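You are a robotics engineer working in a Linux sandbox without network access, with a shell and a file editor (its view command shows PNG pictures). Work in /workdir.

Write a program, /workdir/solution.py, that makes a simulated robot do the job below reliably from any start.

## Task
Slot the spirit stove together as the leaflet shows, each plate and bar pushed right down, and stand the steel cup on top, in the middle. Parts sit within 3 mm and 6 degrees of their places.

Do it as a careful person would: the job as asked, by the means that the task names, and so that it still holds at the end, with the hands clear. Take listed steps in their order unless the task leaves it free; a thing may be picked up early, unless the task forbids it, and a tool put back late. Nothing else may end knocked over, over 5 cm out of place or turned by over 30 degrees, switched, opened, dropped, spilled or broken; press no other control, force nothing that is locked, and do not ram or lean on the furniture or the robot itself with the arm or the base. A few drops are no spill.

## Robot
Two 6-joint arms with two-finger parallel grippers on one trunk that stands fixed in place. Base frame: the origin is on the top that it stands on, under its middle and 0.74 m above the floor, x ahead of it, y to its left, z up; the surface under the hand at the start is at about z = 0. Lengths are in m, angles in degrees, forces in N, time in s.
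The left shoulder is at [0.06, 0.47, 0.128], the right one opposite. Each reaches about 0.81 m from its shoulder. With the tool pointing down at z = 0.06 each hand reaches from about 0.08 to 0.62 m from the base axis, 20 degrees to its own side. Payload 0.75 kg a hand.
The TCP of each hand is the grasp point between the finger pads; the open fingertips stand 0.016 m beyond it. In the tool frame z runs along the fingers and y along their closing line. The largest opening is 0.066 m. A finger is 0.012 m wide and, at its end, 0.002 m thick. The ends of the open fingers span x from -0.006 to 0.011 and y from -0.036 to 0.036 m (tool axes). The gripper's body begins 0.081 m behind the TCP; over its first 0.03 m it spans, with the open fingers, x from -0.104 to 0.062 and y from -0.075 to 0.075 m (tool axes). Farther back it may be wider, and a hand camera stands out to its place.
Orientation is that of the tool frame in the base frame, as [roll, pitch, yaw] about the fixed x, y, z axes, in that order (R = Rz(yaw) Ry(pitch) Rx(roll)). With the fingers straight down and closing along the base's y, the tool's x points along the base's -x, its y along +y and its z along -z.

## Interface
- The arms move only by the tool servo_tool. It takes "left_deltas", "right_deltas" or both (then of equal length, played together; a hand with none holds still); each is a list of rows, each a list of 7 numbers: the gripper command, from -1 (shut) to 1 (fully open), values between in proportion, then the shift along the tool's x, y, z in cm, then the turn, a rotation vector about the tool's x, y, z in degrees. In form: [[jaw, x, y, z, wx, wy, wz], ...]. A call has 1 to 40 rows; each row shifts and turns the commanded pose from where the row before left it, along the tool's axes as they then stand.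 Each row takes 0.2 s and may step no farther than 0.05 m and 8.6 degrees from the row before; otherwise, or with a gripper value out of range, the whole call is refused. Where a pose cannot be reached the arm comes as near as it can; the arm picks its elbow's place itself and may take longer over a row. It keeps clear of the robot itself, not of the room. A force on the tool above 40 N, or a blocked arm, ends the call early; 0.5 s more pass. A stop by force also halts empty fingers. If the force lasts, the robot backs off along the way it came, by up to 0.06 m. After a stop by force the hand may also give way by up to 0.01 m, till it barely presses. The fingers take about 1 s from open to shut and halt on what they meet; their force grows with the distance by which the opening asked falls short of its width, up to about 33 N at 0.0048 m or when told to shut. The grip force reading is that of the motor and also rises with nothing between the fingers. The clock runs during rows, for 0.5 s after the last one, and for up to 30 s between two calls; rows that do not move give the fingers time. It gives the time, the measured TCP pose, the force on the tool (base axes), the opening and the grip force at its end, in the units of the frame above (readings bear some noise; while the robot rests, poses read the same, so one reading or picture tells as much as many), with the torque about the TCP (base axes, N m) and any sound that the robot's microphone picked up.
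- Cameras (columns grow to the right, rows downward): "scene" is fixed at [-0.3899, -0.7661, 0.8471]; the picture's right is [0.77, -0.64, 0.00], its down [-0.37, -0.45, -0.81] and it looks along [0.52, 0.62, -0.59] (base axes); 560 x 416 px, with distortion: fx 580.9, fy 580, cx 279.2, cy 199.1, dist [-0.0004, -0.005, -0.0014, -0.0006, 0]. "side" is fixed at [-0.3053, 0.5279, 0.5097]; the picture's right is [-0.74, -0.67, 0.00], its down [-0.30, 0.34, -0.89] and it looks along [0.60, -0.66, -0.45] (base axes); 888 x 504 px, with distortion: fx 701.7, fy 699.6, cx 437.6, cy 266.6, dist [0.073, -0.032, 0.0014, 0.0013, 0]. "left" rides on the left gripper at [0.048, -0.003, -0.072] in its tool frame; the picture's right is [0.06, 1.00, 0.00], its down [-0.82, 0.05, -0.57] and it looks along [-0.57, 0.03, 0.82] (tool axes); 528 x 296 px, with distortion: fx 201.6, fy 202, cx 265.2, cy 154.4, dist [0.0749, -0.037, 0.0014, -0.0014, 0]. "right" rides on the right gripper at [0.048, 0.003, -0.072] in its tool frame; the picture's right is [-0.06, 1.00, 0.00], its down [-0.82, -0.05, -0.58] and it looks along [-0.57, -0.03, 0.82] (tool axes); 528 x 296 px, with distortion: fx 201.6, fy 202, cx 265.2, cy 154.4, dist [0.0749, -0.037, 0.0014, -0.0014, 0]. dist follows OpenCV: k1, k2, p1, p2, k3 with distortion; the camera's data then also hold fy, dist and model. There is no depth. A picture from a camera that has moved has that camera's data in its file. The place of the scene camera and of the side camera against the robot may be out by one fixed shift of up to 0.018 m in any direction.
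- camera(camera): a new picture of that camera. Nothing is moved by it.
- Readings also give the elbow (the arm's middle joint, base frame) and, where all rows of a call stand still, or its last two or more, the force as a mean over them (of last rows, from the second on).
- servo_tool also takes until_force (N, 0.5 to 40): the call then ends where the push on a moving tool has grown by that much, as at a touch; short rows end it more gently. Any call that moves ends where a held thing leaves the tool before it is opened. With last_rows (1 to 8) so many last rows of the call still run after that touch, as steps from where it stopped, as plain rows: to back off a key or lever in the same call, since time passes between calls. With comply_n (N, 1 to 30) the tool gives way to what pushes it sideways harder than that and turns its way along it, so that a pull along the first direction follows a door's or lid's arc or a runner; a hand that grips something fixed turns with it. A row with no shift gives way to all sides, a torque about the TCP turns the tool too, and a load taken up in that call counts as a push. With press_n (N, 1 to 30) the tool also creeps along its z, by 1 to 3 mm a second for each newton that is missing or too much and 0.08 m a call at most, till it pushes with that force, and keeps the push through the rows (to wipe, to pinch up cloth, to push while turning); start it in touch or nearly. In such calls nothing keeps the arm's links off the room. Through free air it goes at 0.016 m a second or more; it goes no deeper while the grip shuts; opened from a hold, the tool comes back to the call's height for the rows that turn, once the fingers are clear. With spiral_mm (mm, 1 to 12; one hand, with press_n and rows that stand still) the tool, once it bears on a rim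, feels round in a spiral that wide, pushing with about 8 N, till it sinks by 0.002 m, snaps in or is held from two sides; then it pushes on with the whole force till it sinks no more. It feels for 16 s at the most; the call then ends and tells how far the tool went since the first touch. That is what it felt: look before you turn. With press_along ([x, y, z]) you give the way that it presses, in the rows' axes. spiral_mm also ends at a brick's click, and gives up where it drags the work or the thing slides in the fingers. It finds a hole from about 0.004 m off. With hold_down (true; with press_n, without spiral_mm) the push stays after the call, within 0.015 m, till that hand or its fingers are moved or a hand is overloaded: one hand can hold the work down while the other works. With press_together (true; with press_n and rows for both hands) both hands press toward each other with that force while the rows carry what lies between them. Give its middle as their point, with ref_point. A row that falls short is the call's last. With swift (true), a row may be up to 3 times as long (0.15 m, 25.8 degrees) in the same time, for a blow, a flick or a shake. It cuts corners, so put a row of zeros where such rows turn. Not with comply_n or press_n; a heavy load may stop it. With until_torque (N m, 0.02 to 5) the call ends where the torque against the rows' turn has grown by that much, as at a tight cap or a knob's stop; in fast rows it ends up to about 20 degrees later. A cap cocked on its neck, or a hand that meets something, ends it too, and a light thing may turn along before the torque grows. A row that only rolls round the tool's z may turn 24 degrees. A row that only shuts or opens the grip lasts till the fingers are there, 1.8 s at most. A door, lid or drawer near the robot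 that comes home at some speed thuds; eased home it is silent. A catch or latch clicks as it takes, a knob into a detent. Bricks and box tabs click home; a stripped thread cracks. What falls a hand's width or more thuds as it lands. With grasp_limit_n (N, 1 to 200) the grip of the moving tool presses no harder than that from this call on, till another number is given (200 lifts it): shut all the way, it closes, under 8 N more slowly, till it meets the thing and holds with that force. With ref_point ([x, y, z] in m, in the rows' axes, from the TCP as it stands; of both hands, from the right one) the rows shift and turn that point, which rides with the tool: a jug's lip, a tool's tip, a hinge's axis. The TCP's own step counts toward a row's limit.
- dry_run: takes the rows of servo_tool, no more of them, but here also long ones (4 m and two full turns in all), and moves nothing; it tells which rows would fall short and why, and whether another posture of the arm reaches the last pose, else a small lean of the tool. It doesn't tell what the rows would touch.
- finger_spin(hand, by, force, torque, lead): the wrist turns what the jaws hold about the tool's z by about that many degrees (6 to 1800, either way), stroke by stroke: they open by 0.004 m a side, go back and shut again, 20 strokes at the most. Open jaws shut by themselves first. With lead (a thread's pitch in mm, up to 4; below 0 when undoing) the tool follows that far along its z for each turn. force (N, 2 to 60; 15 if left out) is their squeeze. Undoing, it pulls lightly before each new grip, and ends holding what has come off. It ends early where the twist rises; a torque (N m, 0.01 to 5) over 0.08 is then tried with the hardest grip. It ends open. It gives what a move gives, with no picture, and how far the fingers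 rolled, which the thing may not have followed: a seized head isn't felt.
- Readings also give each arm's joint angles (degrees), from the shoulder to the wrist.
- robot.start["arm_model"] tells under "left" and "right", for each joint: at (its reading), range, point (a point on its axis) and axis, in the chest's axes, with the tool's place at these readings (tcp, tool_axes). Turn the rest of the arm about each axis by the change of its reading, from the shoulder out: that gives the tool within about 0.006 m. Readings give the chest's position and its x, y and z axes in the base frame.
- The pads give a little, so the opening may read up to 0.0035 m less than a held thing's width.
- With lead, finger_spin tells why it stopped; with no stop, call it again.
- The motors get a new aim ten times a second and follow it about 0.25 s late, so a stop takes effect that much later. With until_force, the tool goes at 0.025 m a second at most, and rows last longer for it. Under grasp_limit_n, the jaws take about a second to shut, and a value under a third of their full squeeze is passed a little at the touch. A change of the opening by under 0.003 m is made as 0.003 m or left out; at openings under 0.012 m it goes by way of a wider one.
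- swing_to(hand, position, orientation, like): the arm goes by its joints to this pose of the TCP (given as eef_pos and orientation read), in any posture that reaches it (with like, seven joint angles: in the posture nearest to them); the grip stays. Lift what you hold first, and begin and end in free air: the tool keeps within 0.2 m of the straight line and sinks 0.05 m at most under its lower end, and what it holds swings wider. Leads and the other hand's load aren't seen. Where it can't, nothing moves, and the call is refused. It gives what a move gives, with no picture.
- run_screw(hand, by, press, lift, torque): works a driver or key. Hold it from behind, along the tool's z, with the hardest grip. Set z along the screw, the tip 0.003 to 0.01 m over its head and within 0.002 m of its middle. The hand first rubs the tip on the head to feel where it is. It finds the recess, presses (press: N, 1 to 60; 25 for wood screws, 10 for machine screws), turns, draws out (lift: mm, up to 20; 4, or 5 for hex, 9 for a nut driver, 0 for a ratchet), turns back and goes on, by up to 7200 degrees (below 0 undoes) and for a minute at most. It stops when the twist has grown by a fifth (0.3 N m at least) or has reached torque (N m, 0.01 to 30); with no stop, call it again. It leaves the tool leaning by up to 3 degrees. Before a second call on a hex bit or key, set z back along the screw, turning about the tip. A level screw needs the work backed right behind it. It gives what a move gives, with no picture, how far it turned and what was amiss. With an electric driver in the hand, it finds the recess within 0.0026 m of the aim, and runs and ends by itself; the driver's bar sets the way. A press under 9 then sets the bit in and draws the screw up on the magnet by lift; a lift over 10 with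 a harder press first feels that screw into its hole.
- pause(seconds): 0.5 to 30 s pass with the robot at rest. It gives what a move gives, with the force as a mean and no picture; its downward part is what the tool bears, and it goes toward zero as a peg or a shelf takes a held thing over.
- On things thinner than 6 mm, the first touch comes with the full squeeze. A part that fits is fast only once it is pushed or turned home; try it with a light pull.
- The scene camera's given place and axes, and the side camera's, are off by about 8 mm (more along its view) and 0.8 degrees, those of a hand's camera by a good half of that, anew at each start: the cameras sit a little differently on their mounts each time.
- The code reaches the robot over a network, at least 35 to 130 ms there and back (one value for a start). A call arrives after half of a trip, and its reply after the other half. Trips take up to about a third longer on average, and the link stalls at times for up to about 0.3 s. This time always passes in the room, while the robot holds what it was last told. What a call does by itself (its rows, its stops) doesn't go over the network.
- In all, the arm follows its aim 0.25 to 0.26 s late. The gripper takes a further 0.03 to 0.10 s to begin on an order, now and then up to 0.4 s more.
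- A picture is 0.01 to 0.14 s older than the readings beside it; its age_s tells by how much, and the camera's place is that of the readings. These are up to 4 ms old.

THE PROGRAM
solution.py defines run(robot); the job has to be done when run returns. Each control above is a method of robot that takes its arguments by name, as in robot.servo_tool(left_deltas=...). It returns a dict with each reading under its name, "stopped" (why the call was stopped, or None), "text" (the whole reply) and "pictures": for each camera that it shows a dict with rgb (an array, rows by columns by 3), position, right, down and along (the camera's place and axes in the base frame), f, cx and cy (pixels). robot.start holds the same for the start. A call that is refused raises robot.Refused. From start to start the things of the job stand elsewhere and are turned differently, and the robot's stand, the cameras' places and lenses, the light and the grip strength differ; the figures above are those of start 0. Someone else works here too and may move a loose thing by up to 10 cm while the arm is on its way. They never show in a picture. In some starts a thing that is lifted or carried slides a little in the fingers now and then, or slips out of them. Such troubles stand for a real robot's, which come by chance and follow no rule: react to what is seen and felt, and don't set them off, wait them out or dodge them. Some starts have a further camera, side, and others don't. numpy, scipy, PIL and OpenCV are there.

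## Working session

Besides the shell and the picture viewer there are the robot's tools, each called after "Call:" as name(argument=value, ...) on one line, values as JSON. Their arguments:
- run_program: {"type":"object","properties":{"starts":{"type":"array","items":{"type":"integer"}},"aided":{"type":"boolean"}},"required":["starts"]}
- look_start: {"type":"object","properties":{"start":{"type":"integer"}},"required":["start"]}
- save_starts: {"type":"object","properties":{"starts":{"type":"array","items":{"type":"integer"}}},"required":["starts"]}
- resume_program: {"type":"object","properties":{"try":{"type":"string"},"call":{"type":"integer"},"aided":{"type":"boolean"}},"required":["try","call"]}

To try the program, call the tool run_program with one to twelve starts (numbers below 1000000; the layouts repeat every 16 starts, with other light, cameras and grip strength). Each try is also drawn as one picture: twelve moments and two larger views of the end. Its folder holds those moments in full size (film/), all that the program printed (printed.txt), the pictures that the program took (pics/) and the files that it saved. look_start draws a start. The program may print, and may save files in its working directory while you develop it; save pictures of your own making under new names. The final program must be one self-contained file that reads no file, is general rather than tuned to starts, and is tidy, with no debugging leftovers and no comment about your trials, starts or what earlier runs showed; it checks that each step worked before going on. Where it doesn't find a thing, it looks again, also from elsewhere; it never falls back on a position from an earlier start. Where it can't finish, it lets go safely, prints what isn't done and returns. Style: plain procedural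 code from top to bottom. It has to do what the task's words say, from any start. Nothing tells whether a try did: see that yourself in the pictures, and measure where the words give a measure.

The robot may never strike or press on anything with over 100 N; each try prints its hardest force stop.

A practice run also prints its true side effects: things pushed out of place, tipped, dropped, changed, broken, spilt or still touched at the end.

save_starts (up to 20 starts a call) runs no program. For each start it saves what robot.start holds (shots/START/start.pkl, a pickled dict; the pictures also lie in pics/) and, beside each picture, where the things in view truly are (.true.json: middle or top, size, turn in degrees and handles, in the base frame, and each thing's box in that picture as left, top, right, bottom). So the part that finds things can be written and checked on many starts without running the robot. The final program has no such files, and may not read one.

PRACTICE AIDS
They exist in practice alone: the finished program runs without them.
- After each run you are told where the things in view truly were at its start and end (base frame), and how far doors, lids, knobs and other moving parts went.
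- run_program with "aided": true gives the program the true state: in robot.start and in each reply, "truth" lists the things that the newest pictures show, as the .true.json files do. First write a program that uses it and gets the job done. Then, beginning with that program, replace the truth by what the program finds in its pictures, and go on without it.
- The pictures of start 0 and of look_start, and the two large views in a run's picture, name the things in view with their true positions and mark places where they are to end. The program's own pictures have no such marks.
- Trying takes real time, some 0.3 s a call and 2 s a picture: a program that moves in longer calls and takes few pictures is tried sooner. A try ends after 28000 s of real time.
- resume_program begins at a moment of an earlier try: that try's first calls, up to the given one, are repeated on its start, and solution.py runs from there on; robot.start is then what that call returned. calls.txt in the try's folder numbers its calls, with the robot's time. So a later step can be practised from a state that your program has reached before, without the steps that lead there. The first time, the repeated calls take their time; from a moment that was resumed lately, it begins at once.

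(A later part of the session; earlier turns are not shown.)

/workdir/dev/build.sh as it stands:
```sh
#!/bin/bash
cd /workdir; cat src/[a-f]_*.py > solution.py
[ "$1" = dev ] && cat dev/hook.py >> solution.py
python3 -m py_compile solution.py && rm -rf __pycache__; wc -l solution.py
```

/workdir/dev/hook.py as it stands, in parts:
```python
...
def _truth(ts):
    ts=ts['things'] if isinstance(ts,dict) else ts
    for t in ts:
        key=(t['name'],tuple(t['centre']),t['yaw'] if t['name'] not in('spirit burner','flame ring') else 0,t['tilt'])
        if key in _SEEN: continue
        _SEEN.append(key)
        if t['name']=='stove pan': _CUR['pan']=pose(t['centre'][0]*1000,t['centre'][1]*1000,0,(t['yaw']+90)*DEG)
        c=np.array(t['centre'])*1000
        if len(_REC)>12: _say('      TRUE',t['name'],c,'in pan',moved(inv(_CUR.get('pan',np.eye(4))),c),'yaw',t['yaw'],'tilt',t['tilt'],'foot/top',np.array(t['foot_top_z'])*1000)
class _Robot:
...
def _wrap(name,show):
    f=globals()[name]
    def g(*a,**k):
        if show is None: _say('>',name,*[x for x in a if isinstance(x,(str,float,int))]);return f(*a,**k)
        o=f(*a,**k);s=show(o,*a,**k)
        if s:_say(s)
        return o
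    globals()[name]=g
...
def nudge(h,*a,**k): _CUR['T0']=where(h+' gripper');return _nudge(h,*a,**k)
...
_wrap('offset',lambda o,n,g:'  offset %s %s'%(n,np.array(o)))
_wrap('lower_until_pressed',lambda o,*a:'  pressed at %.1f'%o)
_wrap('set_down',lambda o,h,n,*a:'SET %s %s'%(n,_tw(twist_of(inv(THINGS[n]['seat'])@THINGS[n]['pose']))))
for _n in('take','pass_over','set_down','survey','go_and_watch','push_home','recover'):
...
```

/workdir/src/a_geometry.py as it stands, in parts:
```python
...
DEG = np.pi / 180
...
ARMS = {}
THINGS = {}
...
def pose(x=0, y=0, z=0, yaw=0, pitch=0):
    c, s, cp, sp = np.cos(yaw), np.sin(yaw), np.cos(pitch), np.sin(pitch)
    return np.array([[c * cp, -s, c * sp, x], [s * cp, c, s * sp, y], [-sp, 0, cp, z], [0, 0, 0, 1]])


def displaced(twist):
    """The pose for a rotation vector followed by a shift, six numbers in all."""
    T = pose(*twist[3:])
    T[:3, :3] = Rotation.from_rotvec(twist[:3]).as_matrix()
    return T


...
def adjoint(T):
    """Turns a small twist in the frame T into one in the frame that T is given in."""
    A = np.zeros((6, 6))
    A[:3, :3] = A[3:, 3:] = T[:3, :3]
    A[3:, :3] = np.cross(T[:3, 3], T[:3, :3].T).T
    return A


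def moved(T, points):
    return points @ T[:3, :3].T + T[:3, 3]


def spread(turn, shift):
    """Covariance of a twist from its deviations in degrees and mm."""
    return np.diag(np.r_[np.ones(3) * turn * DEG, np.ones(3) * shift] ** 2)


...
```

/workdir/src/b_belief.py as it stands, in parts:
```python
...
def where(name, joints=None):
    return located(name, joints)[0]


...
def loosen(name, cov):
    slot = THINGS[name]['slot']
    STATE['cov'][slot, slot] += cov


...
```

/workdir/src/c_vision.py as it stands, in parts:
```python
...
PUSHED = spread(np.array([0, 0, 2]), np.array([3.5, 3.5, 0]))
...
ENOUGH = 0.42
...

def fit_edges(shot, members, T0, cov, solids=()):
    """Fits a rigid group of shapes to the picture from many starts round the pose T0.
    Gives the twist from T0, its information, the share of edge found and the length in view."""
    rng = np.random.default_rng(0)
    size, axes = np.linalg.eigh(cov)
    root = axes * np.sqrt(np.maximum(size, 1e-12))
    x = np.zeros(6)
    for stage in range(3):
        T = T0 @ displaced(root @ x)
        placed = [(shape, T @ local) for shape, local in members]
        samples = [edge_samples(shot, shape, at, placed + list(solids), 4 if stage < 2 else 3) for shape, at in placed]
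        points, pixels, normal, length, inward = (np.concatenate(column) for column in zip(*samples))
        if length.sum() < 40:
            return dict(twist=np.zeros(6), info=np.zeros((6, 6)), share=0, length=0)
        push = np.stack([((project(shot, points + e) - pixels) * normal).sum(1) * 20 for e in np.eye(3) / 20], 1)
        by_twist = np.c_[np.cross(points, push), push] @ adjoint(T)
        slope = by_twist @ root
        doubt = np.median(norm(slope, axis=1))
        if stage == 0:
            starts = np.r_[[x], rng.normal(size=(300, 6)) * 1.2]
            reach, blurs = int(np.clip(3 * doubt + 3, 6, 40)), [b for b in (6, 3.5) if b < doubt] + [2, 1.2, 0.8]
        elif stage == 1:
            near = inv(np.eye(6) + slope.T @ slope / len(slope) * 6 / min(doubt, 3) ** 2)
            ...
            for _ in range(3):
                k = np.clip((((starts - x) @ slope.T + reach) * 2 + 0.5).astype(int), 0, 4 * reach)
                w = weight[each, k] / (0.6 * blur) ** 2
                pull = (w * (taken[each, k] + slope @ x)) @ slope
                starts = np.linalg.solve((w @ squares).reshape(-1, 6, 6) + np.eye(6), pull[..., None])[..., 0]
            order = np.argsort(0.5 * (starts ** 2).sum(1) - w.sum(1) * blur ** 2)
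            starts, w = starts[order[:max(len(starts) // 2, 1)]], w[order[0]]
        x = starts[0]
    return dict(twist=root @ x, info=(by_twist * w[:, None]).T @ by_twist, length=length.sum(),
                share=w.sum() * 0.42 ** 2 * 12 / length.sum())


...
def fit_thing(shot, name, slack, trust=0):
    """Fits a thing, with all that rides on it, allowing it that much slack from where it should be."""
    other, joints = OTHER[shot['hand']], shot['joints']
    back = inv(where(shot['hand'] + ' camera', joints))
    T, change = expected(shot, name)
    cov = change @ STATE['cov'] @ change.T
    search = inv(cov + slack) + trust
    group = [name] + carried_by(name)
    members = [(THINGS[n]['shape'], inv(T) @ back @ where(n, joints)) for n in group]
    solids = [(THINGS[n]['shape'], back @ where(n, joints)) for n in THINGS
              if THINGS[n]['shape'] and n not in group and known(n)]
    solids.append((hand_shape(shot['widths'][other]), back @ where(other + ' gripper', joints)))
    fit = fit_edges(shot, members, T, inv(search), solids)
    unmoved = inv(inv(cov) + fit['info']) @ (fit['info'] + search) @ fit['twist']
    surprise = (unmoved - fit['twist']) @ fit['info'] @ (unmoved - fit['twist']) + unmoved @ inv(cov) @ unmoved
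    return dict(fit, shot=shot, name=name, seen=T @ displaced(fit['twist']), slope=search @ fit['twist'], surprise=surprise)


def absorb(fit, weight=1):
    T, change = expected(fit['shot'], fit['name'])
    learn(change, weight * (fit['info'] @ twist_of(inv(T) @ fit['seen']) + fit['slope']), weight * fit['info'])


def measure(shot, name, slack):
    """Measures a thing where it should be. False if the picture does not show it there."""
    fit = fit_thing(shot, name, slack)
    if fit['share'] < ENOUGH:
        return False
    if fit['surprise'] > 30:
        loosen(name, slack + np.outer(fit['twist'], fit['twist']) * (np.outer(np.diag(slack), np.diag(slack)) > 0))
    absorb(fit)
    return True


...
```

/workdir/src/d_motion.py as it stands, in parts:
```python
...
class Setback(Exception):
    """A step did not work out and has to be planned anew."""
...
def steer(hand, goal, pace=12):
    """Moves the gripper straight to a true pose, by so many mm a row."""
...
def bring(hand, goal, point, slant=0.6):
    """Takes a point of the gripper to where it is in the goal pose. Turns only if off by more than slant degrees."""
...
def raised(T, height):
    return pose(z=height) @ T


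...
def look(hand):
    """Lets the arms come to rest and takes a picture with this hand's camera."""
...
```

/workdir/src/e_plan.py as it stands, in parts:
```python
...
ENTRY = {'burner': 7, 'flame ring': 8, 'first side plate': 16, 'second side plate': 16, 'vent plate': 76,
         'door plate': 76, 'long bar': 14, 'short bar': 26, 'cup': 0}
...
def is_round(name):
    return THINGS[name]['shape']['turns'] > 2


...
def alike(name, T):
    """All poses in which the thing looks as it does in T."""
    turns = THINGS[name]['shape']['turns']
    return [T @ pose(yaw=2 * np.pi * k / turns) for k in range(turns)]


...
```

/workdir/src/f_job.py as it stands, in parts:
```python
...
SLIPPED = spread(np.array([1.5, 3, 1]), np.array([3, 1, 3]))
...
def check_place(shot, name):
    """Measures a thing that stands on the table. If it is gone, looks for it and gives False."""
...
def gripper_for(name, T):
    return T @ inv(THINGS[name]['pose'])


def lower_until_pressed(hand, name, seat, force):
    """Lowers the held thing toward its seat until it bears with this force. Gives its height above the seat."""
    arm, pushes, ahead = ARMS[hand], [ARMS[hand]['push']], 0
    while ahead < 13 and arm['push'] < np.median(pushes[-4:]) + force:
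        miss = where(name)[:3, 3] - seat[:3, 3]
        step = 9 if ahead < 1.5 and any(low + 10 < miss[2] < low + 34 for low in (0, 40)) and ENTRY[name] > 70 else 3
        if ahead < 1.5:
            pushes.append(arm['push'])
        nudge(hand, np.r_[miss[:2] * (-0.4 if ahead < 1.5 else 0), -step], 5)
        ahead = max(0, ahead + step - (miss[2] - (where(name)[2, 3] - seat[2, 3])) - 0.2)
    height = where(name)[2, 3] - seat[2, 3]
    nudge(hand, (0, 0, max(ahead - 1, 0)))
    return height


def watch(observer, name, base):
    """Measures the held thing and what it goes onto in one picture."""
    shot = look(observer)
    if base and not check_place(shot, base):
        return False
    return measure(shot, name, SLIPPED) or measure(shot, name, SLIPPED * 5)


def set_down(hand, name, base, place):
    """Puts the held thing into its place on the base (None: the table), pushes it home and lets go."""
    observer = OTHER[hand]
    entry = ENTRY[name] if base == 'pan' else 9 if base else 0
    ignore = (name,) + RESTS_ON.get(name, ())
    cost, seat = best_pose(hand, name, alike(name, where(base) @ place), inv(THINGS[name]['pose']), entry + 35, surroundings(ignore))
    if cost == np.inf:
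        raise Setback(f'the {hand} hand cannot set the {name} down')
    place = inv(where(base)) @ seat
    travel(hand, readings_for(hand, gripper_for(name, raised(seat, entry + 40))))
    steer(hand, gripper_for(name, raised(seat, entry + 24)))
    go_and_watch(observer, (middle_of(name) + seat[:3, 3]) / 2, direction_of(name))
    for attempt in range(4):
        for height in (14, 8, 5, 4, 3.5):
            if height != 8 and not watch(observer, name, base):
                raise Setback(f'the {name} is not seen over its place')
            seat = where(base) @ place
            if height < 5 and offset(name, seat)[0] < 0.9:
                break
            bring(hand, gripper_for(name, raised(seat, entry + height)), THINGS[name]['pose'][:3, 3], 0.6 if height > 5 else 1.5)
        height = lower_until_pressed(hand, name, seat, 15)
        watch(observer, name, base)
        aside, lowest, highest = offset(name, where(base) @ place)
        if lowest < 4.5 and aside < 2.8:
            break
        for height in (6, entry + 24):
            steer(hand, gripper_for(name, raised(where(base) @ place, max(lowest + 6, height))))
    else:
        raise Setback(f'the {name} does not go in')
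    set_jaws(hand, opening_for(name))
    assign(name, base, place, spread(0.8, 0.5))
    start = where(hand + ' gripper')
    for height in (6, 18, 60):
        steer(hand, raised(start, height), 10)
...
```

View /workdir/v/a.png

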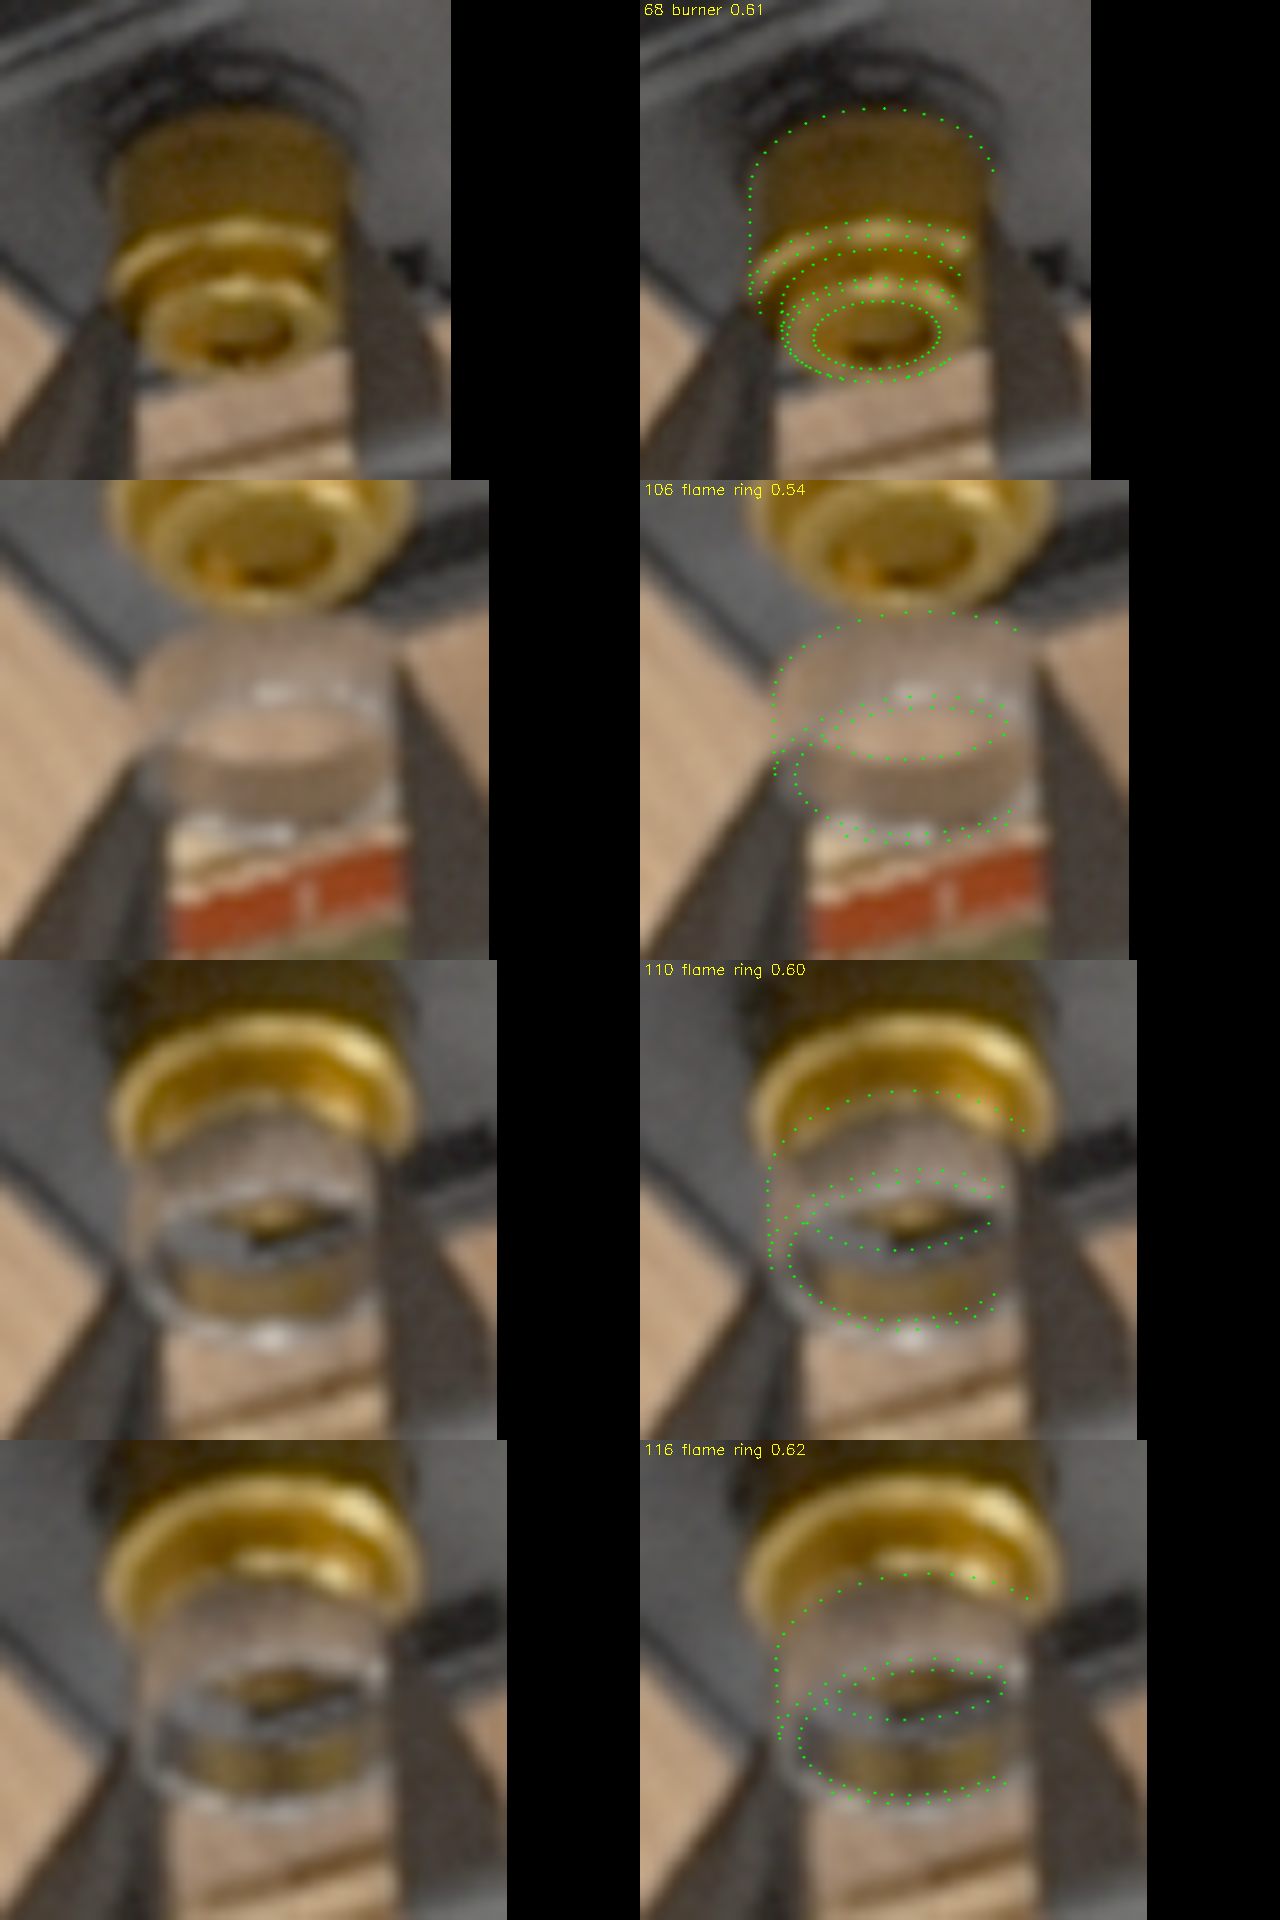

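```bash
cd /workdir && python3 - <<'E'
p='src/c_vision.py';s=open(p).read()
s=s.replace('''            return dict(twist=np.zeros(6), info=np.zeros((6, 6)), share=0, length=0)
''','''            return dict(twist=np.zeros(6), info=np.zeros((6, 6)), bias=np.zeros((6, 6)), share=0, length=0)
''')
s=s.replace('''    return dict(twist=root @ x, info=(by_twist * w[:, None]).T @ by_twist, length=length.sum(),
                share=w.sum() * 0.42 ** 2 * 12 / length.sum())
''','''    return dict(twist=root @ x, info=(by_twist * w[:, None]).T @ by_twist, length=length.sum(),
                bias=common_error(T, points.mean(0), norm(pixels.std(0))), share=w.sum() * 0.42 ** 2 * 12 / length.sum())
''')
s=s.replace('''def fit_edges(shot''','''def common_error(T, middle, radius):
    """Covariance of the pose error left when all edges of a patch of that radius in pixels are off alike."""
    cov = spread(0.15 / radius / DEG, norm(middle) / 2000)
    cov[3:, 3:] += np.outer(middle, middle) * (0.2 / radius) ** 2
    carry = adjoint(inv(T) @ pose(*middle))
    return carry @ cov @ carry.T


def fit_edges(shot''')
s=s.replace('''    unmoved = inv(inv(cov) + fit['info']) @ (fit['info'] + search) @ fit['twist']
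    surprise = (unmoved - fit['twist']) @ fit['info'] @ (unmoved - fit['twist']) + unmoved @ inv(cov) @ unmoved
    return dict(fit, shot=shot, name=name, seen=T @ displaced(fit['twist']), slope=search @ fit['twist'], surprise=surprise)
''','''    damping = inv(np.eye(6) + fit['info'] @ fit['bias'])
    twist, info, slope = fit['twist'], damping @ fit['info'], damping @ search @ fit['twist']
    unmoved = inv(inv(cov) + info) @ (info @ twist + slope)
    surprise = (unmoved - twist) @ info @ (unmoved - twist) + unmoved @ inv(cov) @ unmoved
    return dict(fit, shot=shot, name=name, seen=T @ displaced(twist), info=info, slope=slope, surprise=surprise)
''')
s=s.replace('''    if fit['surprise'] > 30:
        loosen(name, slack + np.outer(fit['twist'], fit['twist']) * (np.outer(np.diag(slack), np.diag(slack)) > 0))
    absorb(fit)
''','''    if fit['surprise'] > 12:
        staying = fit_thing(shot, name, 0)
        if staying['share'] > max(ENOUGH, fit['share'] - 0.07) and staying['surprise'] < 25:
            fit = staying
        else:
            loosen(name, slack + np.outer(fit['twist'], fit['twist']) * (np.outer(np.diag(slack), np.diag(slack)) > 0))
    absorb(fit)
''')
open(p,'w').write(s)

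p='src/f_job.py';s=open(p).read()
a=s.index('def lower_until_pressed');b=s.index('def set_down')
s=s[:a]+'''def lower_until_pressed(hand, name, seat, force):
    """Lowers the held thing toward its seat until it bears with this force."""
    arm, free, ahead = ARMS[hand], [4], 0
    while ahead < 30 and arm['push'] < np.median(free[-3:]) + force:
        miss = where(name)[:3, 3] - seat[:3, 3]
        if miss[2] < (0 if is_round(name) else -4):
            break
        step = 8 if ENTRY[name] > 70 and ahead < 2 and 12 < miss[2] % 38 < 32 else 3
        bearing = arm['push'] > np.median(free[-3:]) + 4
        nudge(hand, np.r_[miss[:2] * (0 if bearing else -0.4), -step], 4)
        gone = miss[2] - (where(name)[2, 3] - seat[2, 3])
        ahead = ahead + step - gone if gone < 0.4 * step else 0
        if gone > 0.6 * step:
            free.append(np.clip(arm['push'], 2, 12))
    nudge(hand, (0, 0, max(arm['push'] - np.median(free[-3:]), 0) / 2.2))


def watch(hand, name, base):
    """Measures the held thing and what it goes onto in one picture."""
    shot = look(hand)
    if base and not check_place(shot, base):
        return False
    return measure(shot, name, SLIPPED) or measure(shot, name, SLIPPED * 5)


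'''+s[b:]
a=s.index("        for height in (14, 8, 5, 4, 3.5):");b=s.index("        watch(observer, name, base)\n        aside")
s=s[:a]+'''        for height in (16, 10, 5):
            if not watch(observer, name, base):
                raise Setback(f'the {name} is not seen over its place')
            if height != 10:
                shot = look(hand)
                if base:
                    measure(shot, base, PUSHED)
                if is_round(name):
                    measure(shot, name, SLIPPED)
            seat = where(base) @ place
            slant = (0.7 if height > 10 else 1.5) * (2 if is_round(name) else 1)
            bring(hand, gripper_for(name, raised(seat, entry + height)), THINGS[name]['pose'][:3, 3], slant)
        lower_until_pressed(hand, name, seat, 5 if is_round(name) else 15)
'''+s[b:]
s=s.replace("entry + 40))))","entry + 48))))").replace("    steer(hand, gripper_for(name, raised(seat, entry + 24)))","    steer(hand, gripper_for(name, raised(seat, entry + 28)))")
s=s.replace("for height in (6, entry + 24):","for height in (6, entry + 48, entry + 28):")
open(p,'w').write(s)
p='dev/hook.py';s=open(p).read()
s=s.replace("_wrap('lower_until_pressed',lambda o,*a:'  pressed at %.1f'%o)\n","")
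s=s.replace("'in pan',moved(inv(_CUR.get('pan',np.eye(4))),c)","'P',moved(inv(_CUR.get('pan',np.eye(4))),c)[:2]").replace("'foot/top',","")
open(p,'w').write(s)
E
dev/build.sh dev
cat > dev/lg.sh <<'E'
#!/bin/bash
# lg.sh RUNDIR from to [grep -v pattern]
d=$(ls -d /workdir/runs/$1* | head -1)
awk -v a=$2 -v b=$3 '$1>=a && $1<=b' $d/log.txt | sed -E 's/^ *([0-9]+) +[0-9.]+ +/\1 /; s/ +/ /g; s/\[ /[/g; s/ \]/]/g; s/ share//; s/ len//' | grep -Ev "${4:-^$}" | cut -c1-${W:-150}
E
chmod +x dev/lg.sh
```

```text
1427 solution.py
```

Call:
run_program(starts=[5], aided=true)

```text
start 5: the program ran to its end; ended at 586 s after 554 calls; force stops 0; side effects: none; picture: runs/015_start5/film.png
truly, at the start (base frame, m): stove pan middle [0.202, 0.011, 0.011], turned -83.0 degrees; side plate middle [0.239, 0.225, 0.05], turned 9.0 degrees; side plate middle [0.28, -0.262, 0.05], turned 1.0 degrees; door plate middle [0.279, -0.212, 0.05], turned 1.0 degrees; vent plate middle [0.231, 0.275, 0.05], turned 9.0 degrees; long pot bar middle [0.247, 0.176, 0.025], turned 9.0 degrees; short pot bar middle [0.278, -0.162, 0.025], turned 1.0 degrees; spirit burner middle [0.451, 0.179, 0.019], turned 166.0 degrees; flame ring middle [0.368, 0.072, 0.008], turned -159.0 degrees; steel cup middle [0.424, -0.179, 0.035], turned 65.0 degrees; plate rest middle [0.279, -0.212, 0.011], turned -89.0 degrees; plate rest middle [0.239, 0.225, 0.011], turned -81.0 degrees; stove leaflet middle [0.656, 0.093, 0.133], turned -90.0 degrees; penlight cell middle [0.265, -0.48, 0.012], turned -90.0 degrees; green flashlight middle [0.38, -0.535, 0.073], turned -81.0 degrees; penlight cell middle [0.265, -0.52, 0.012], turned -90.0 degrees
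truly, at the end (base frame, m): stove pan middle [0.202, 0.011, 0.011], turned -83.0 degrees; side plate middle [0.195, 0.071, 0.044], turned 7.0 degrees; side plate middle [0.21, -0.048, 0.044], turned 7.0 degrees; door plate middle [0.153, 0.005, 0.044], turned 97.0 degrees; vent plate middle [0.252, 0.018, 0.044], turned -83.0 degrees; long pot bar middle [0.203, 0.012, 0.081], turned -83.0 degrees; short pot bar middle [0.203, 0.012, 0.081], turned 7.0 degrees; spirit burner middle [0.202, 0.011, 0.025], turned -112.0 degrees; flame ring middle [0.202, 0.011, 0.044], turned 178.0 degrees; steel cup middle [0.2, 0.026, 0.129], turned 105.0 degrees; green flashlight middle [0.38, -0.535, 0.073], turned -81.0 degrees; penlight cell middle [0.265, -0.48, 0.012], turned -90.0 degrees; penlight cell middle [0.265, -0.52, 0.012], turned -90.0 degrees; d cell middle [0.265, -0.569, 0.022], turned -90.0 degrees; battery rest middle [0.265, -0.56, 0.004], turned -90.0 degrees; yellow flashlight middle [0.39, -0.625, 0.098], turned -112.0 degrees
```

View /workdir/runs/015_start5/film.png

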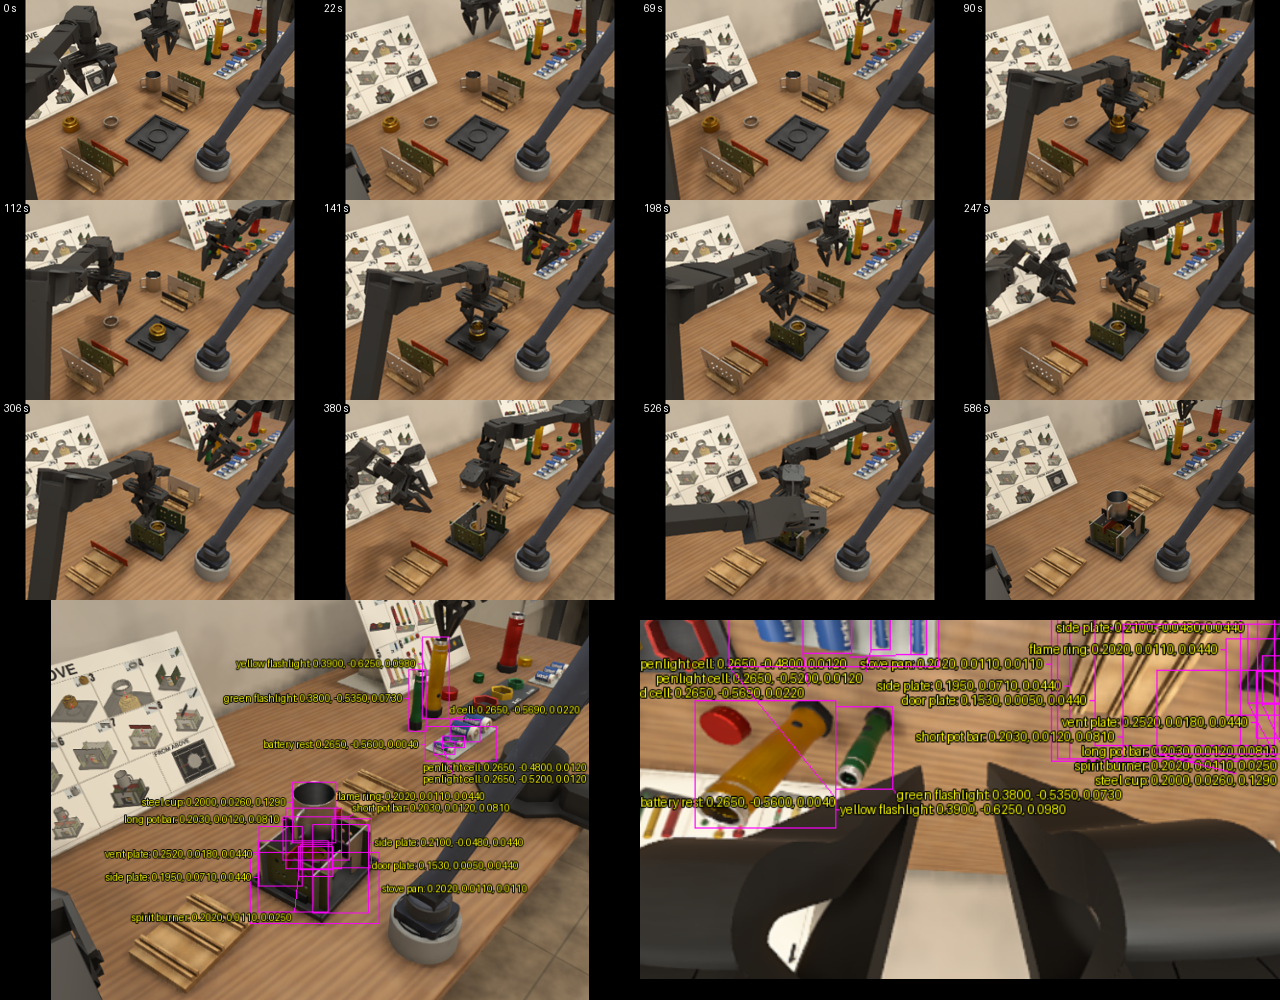

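```bash
cd /workdir && cp solution.py dev/solution_015.py && dev/lg.sh 015 42 600 'TRUE|nudge|steer|travel|go_and|plan |/pan|rack' | head -130; tail -1 runs/015_start5/log.txt
```

```text
42 fit left/burner 0.72 322 tw [0. -0.4 0. 0.9 0.3 -0.6] chi 0
42 fit left/flame ring 0.82 142 tw [-0. -0.1 0. 0.4 0.3 -0.1] chi 0
42 fit left/burner 0.76 397 tw [-0.2 -0.3 0. 0.7 0.2 -0.2] chi 0
42 fit left/flame ring 0.89 165 tw [-0.2 -0.2 0. 0.4 0.2 -0.2] chi 0
42 fit left/cup 0.85 110 tw [-0.1 0.1 0. 1.3 -0.2 0.1] chi 0
42 fit left/burner 0.72 487 tw [-0.3 -0.6 0. 0.6 0.4 -0.1] chi 1
42 fit left/flame ring 0.89 336 tw [-0.2 -0.1 0. 0.8 0.1 -1.3] chi 0
42 fit left/cup 0.74 126 tw [0. -0.1 0. 0.8 0.2 -0.1] chi 0
42 fit right/cup 0.62 264 tw [-0.3 -0.8 0. 2.8 0.8 -3.] chi 2
42 fit right/burner 0.73 84 tw [0.1 -0.2 -0. 1.6 0.1 0.3] chi 0
42 fit right/flame ring 0.68 261 tw [0.1 -0.1 0. 1.2 0. -1.4] chi 0
42 fit right/cup 0.65 311 tw [0. -0.8 0. 1. 0.3 -2.4] chi 2
42 fit right/burner 0.59 504 tw [0.5 -0.5 0. 1.9 1.3 -3.] chi 1
42 fit right/flame ring 0.67 343 tw [0.2 -0. 0. 1. -0.9 -2.2] chi 1
42 fit right/cup 0.53 387 tw [-0.4 -0.4 -0. -0.6 0. 0.7] chi 2
42 fit right/burner 0.63 298 tw [-0.2 0.1 0. 3.3 2.4 -0.8] chi 0
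42 fit right/flame ring 0.67 197 tw [0.2 -0.4 0. 0.6 0.1 0.9] chi 1
42 fit right/flame ring 0.68 176 tw [0.1 -0.1 0. 0.8 2. 0.] chi 0
42 fit right/cup 0.70 680 tw [-0. -0.2 0. 0.4 0.3 -0.3] chi 1
42 fit right/cup 0.61 741 tw [0.1 0.2 -0. -0.1 0.1 -0.5] chi 1
42 fit left/flame ring 0.72 552 tw [-0. -1.1 -0.3 0.9 1.5 0.2] chi 6
42 fit left/cup 0.84 298 tw [0.4 0.7 0.1 1.3 0.6 0.] chi 3
42 fit left/flame ring 0.76 118 tw [-0.3 -0.2 0.2 1.6 0.1 -1.] chi 1
42 settled [array([-0.2, 0. , -0.1, -0. , -0.9, 3.7, 0. , 0. , -0.1, -0.3, -1.3, 0.]), array([0. , 0. , 0.3, -0.8, -0.7, -0.1, 0. , 0. , -0. , 0.3, 0.
42 fit left/burner 0.73 321 tw [0. -0.4 -0. -0.1 -0.1 -1.] chi 0
42 fit left/flame ring 0.82 142 tw [-0. -0.1 -0. -0.7 -0.2 -0.6] chi 0
42 fit left/burner 0.76 397 tw [-0.3 -0.3 -0. -0.4 -0.2 -0.5] chi 0
42 fit left/flame ring 0.89 165 tw [-0.2 -0.2 -0. -0.8 -0.3 -0.3] chi 0
42 fit left/cup 0.84 110 tw [-0.1 0.1 -0. 0.2 -0.7 0.5] chi 0
42 fit left/burner 0.72 487 tw [-0.3 -0.6 0. -0.2 -0.2 -0.3] chi 1
42 fit left/flame ring 0.89 336 tw [-0.2 -0.1 -0. -0.1 -0.5 -1.2] chi 0
42 fit left/cup 0.73 127 tw [-0.1 -0. 0. 0.2 -0.5 0.3] chi 0
42 fit right/cup 0.63 267 tw [-0.2 -0.8 -0. 2.2 -0.1 -2.8] chi 2
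42 fit right/burner 0.73 84 tw [0.1 -0.2 0. 0.2 0.4 0.2] chi 0
42 fit right/flame ring 0.68 260 tw [0.1 -0.1 0. 0. 0.2 -1.4] chi 0
42 fit right/cup 0.65 311 tw [0.1 -0.8 -0. 0.8 -0.3 -2.3] chi 2
42 fit right/burner 0.59 505 tw [0.3 -0.3 0.1 0.3 1.7 -2.7] chi 1
42 fit right/flame ring 0.67 343 tw [0.2 0. 0. -0.2 -0.1 -2.3] chi 1
42 fit right/cup 0.54 387 tw [-0.4 -0.5 -0. -0.7 -0.4 0.3] chi 2
42 fit right/burner 0.63 299 tw [-0.2 -0. 0. 1.9 1.6 -0.8] chi 0
42 fit right/flame ring 0.67 196 tw [0.3 -0.4 0. 0.1 -0.1 0.7] chi 0
42 fit right/flame ring 0.69 176 tw [0.1 -0.1 0. 0.2 1.3 -0.1] chi 1
42 fit right/cup 0.70 680 tw [-0.1 -0.2 0.1 0.4 -0.1 -0.3] chi 1
42 fit right/cup 0.61 740 tw [0.2 0.2 -0.1 -0.1 0.2 -0.1] chi 1
42 fit left/flame ring 0.71 552 tw [-0. -1. -0.4 0.3 0.2 0.1] chi 5
42 fit left/cup 0.83 298 tw [0.4 0.6 0. 1. -1.1 -0.1] chi 3
42 fit left/flame ring 0.76 118 tw [-0.3 -0.2 0.2 1. -0.6 -0.5] chi 1
42 settled [array([-0.2, 0. , -0.1, -0. , -0.9, 3.7, 0. , 0. , -0.1, -0.3, -1.3, 0.]), array([0. , 0. , 0.3, -0.8, -0.7, -0.1, 0. , 0. , -0. , 0.3, 0.
42 > take burner
45 fit left/burner 0.73 1190 tw [0. -0.2 -0.2 0.3 -0.9 -1.4] chi 1
48 fit left/burner 0.76 1434 tw [0. -0.2 0.2 0.2 -0.2 -0.6] chi 1
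53 jaws left 0 -> 54.5
56 > set_down left burner pan
61 fit right/burner 0.61 311 tw [0. 0.7 -0. -1.9 2. -1.5] chi 1
63 fit left/burner 0.78 1609 tw [-0. -0.8 -1. 0.3 -0.4 -0.] chi 3
66 fit right/burner 0.60 303 tw [-0.2 1.2 -0. -2.7 0.8 -1.6] chi 2
69 fit right/burner 0.62 306 tw [-0.2 1.5 -0. -1.9 0.7 -0.8] chi 2
71 fit left/burner 0.80 1610 tw [-0.2 -0.1 -0.7 -0. -0.2 0.1] chi 2
80 fit right/burner 0.61 260 tw [-0. 1.8 0. -1.1 -0.1 -0.3] chi 2
80 offset burner [0.7 -0.7 -0.3]
81 jaws left 66 -> 66.1
86 fit right/burner 0.62 365 tw [-0.6 1.6 0. -0.2 -0.6 0.3] chi 2
86 SET burner [-0.1 0.6 0. -0. -0.1 -0.1]
86 > take flame ring
89 fit left/flame ring 0.65 629 tw [-0. 0. -0.6 -0.4 0.1 -0.2] chi 0
92 fit left/flame ring 0.57 818 tw [0.1 -0.1 0.3 0.6 -0.5 -0.7] chi 4
97 jaws left 0 -> 49.3
100 > set_down left flame ring pan
105 fit right/flame ring 0.53 185 tw [1.4 2.6 -0. 1.3 0.2 1.5] chi 2
107 fit left/flame ring 0.64 870 tw [-0.9 -0.9 -0.2 -0.5 -0.5 -1.] chi 4
110 fit right/flame ring 0.58 178 tw [0.1 1.8 0. -0.7 -0.3 0.2] chi 3
113 fit right/flame ring 0.53 178 tw [0. -2.1 -0. 1.6 0.5 0.5] chi 5
115 fit left/flame ring 0.66 876 tw [0.7 -0.1 -0.1 -0.1 -0.2 0.3] chi 14
115 fit left/flame ring 0.66 872 tw [-0. -0. -0.1 0.1 -0. -0.] chi 0
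124 fit right/flame ring 0.61 126 tw [0. 1.2 0. -1.6 -0.4 0.9] chi 10
124 offset flame ring [0.3 0.2 0.7]
125 jaws left 66 -> 66.1
130 fit right/flame ring 0.65 207 tw [-0.3 -0.4 -0. 0.4 0.6 0.7] chi 2
130 SET flame ring [-0.3 -0.2 0. -0. 0.5 0.3]
130 > take first side plate
141 jaws left 0 -> 2.6
144 > set_down left first side plate pan
149 fit right/first side plate 0.73 655 tw [-1.3 -0. -0.5 1.1 1.2 -1.] chi 2
154 fit right/first side plate 0.71 652 tw [0.7 -0.2 -0.6 0.4 0.3 -0.1] chi 4
157 fit right/first side plate 0.66 652 tw [0.2 -0.3 -0.4 1. 1.2 -0.3] chi 2
173 fit right/first side plate 0.64 496 tw [0.3 -0.2 0.2 0.7 0.6 -0.2] chi 1
173 offset first side plate [1.3 -0.7 0.4]
174 jaws left 26 -> 25.5
179 fit right/first side plate 0.64 629 tw [-0.6 -0. -0.6 0.4 0.4 -0.7] chi 1
179 SET first side plate [-0.3 -0. -0.4 -0.1 0. -0.1]
179 > take second side plate
190 jaws right 0 -> 2.6
193 > set_down right second side plate pan
199 fit left/second side plate 0.77 618 tw [0.2 -0.4 0.1 0.2 0. -0.4] chi 0
204 fit left/second side plate 0.74 620 tw [0.2 0.1 -0.1 0.4 0.6 0.4] chi 1
207 fit left/second side plate 0.74 610 tw [-0.7 0.3 -0.1 -0.2 -0.5 -0.1] chi 2
223 fit left/second side plate 0.66 494 tw [0.4 0.8 -0.8 0.4 -0.3 -0.2] chi 17
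223 fit left/second side plate 0.66 516 tw [-0. 0.1 -0.1 0.4 -0.2 -0.] chi 2
223 offset second side plate [1.3 -0.1 0.6]
224 jaws right 26 -> 25.5
229 fit left/second side plate 0.69 579 tw [0.2 0.2 -1.3 0.8 0.2 -0.2] chi 3
229 SET second side plate [0.2 0.3 -1. 0.3 -0.1 -0.3]
229 > take vent plate
240 jaws left 0 -> 2.6
243 > set_down left vent plate pan
249 fit right/vent plate 0.59 555 tw [0.4 0.3 0.4 -0.3 0.9 0.1] chi 1
254 fit right/vent plate 0.60 539 tw [-0.5 -0.6 0.1 -0.3 -0. 0.2] chi 3
257 fit right/vent plate 0.58 532 tw [-0. -0.4 0. -1.1 0.3 -0.9] chi 3
289 fit right/vent plate 0.54 288 tw [0.1 2.1 -0.2 -2.3 -0.4 0.5] chi 11
289 offset vent plate [3. -2.7 3.1]
294 fit right/vent plate 0.63 560 tw [0.1 -4.3 0.5 4.1 2. -0.4] chi 94
294 fit right/vent plate 0.41 557 tw [0. -0.2 -0.1 0.9 0.9 0.7] chi 6
299 fit right/vent plate 0.62 551 tw [0.3 -0.2 -0.1 0.2 0.3 -0.4] chi 1
302 fit right/vent plate 0.62 538 tw [-0.2 -0. 0.1 -0.2 0.1 -0.3] chi 0
330 fit right/vent plate 0.48 241 tw [0.2 1.8 -0.6 -2.3 -0.2 0.1] chi 10
330 offset vent plate [2.2 -4. 2.3]
331 jaws left 26 -> 25.5
336 fit right/vent plate 0.51 337 tw [0.4 -1. 0.4 0. -0.2 -1.1] chi 3
336 SET vent plate [0.6 -0.6 0.4 0. -0.3 -0.3]
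336 > take door plate
347 jaws right 0 -> 2.6
350 > set_down right door plate pan
356 fit left/door plate 0.76 690 tw [0. -0. -0.2 0. -0. 0.2] chi 0
361 fit left/door plate 0.76 663 tw [0.2 -0.1 -0.2 1. -0.6 0.1] chi 1
364 fit left/door plate 0.73 666 tw [-0.3 0.5 0.2 -0.1 0.2 -0.2] chi 5
391 fit left/door plate 0.74 340 tw [0.1 0.5 -0.3 -1.2 0.5 0.2] chi 4
391 offset door plate [1. -0.2 0.2]
392 jaws right 26 -> 25.5
397 fit left/door plate 0.74 383 tw [0.1 0.1 0.1 0. 0.7 -0.4] chi 1
397 SET door plate [-0. 0.1 0.1 0.2 0.1 -0.1]
554  585.6 cal [('left', array([-0.2,  0.4,  0.3, -0. , -1. ,  3.8,  0. , -0. , -0.1, -0.2, -0. ,  0. ])), ('right', array([ 0.1, -0.1,  0.5, -0.8, -0.7, -0. ,  0. ,  0. , -0.1,  0.3,  0.3,  0. ]))] cpu 35.388168506999996
```

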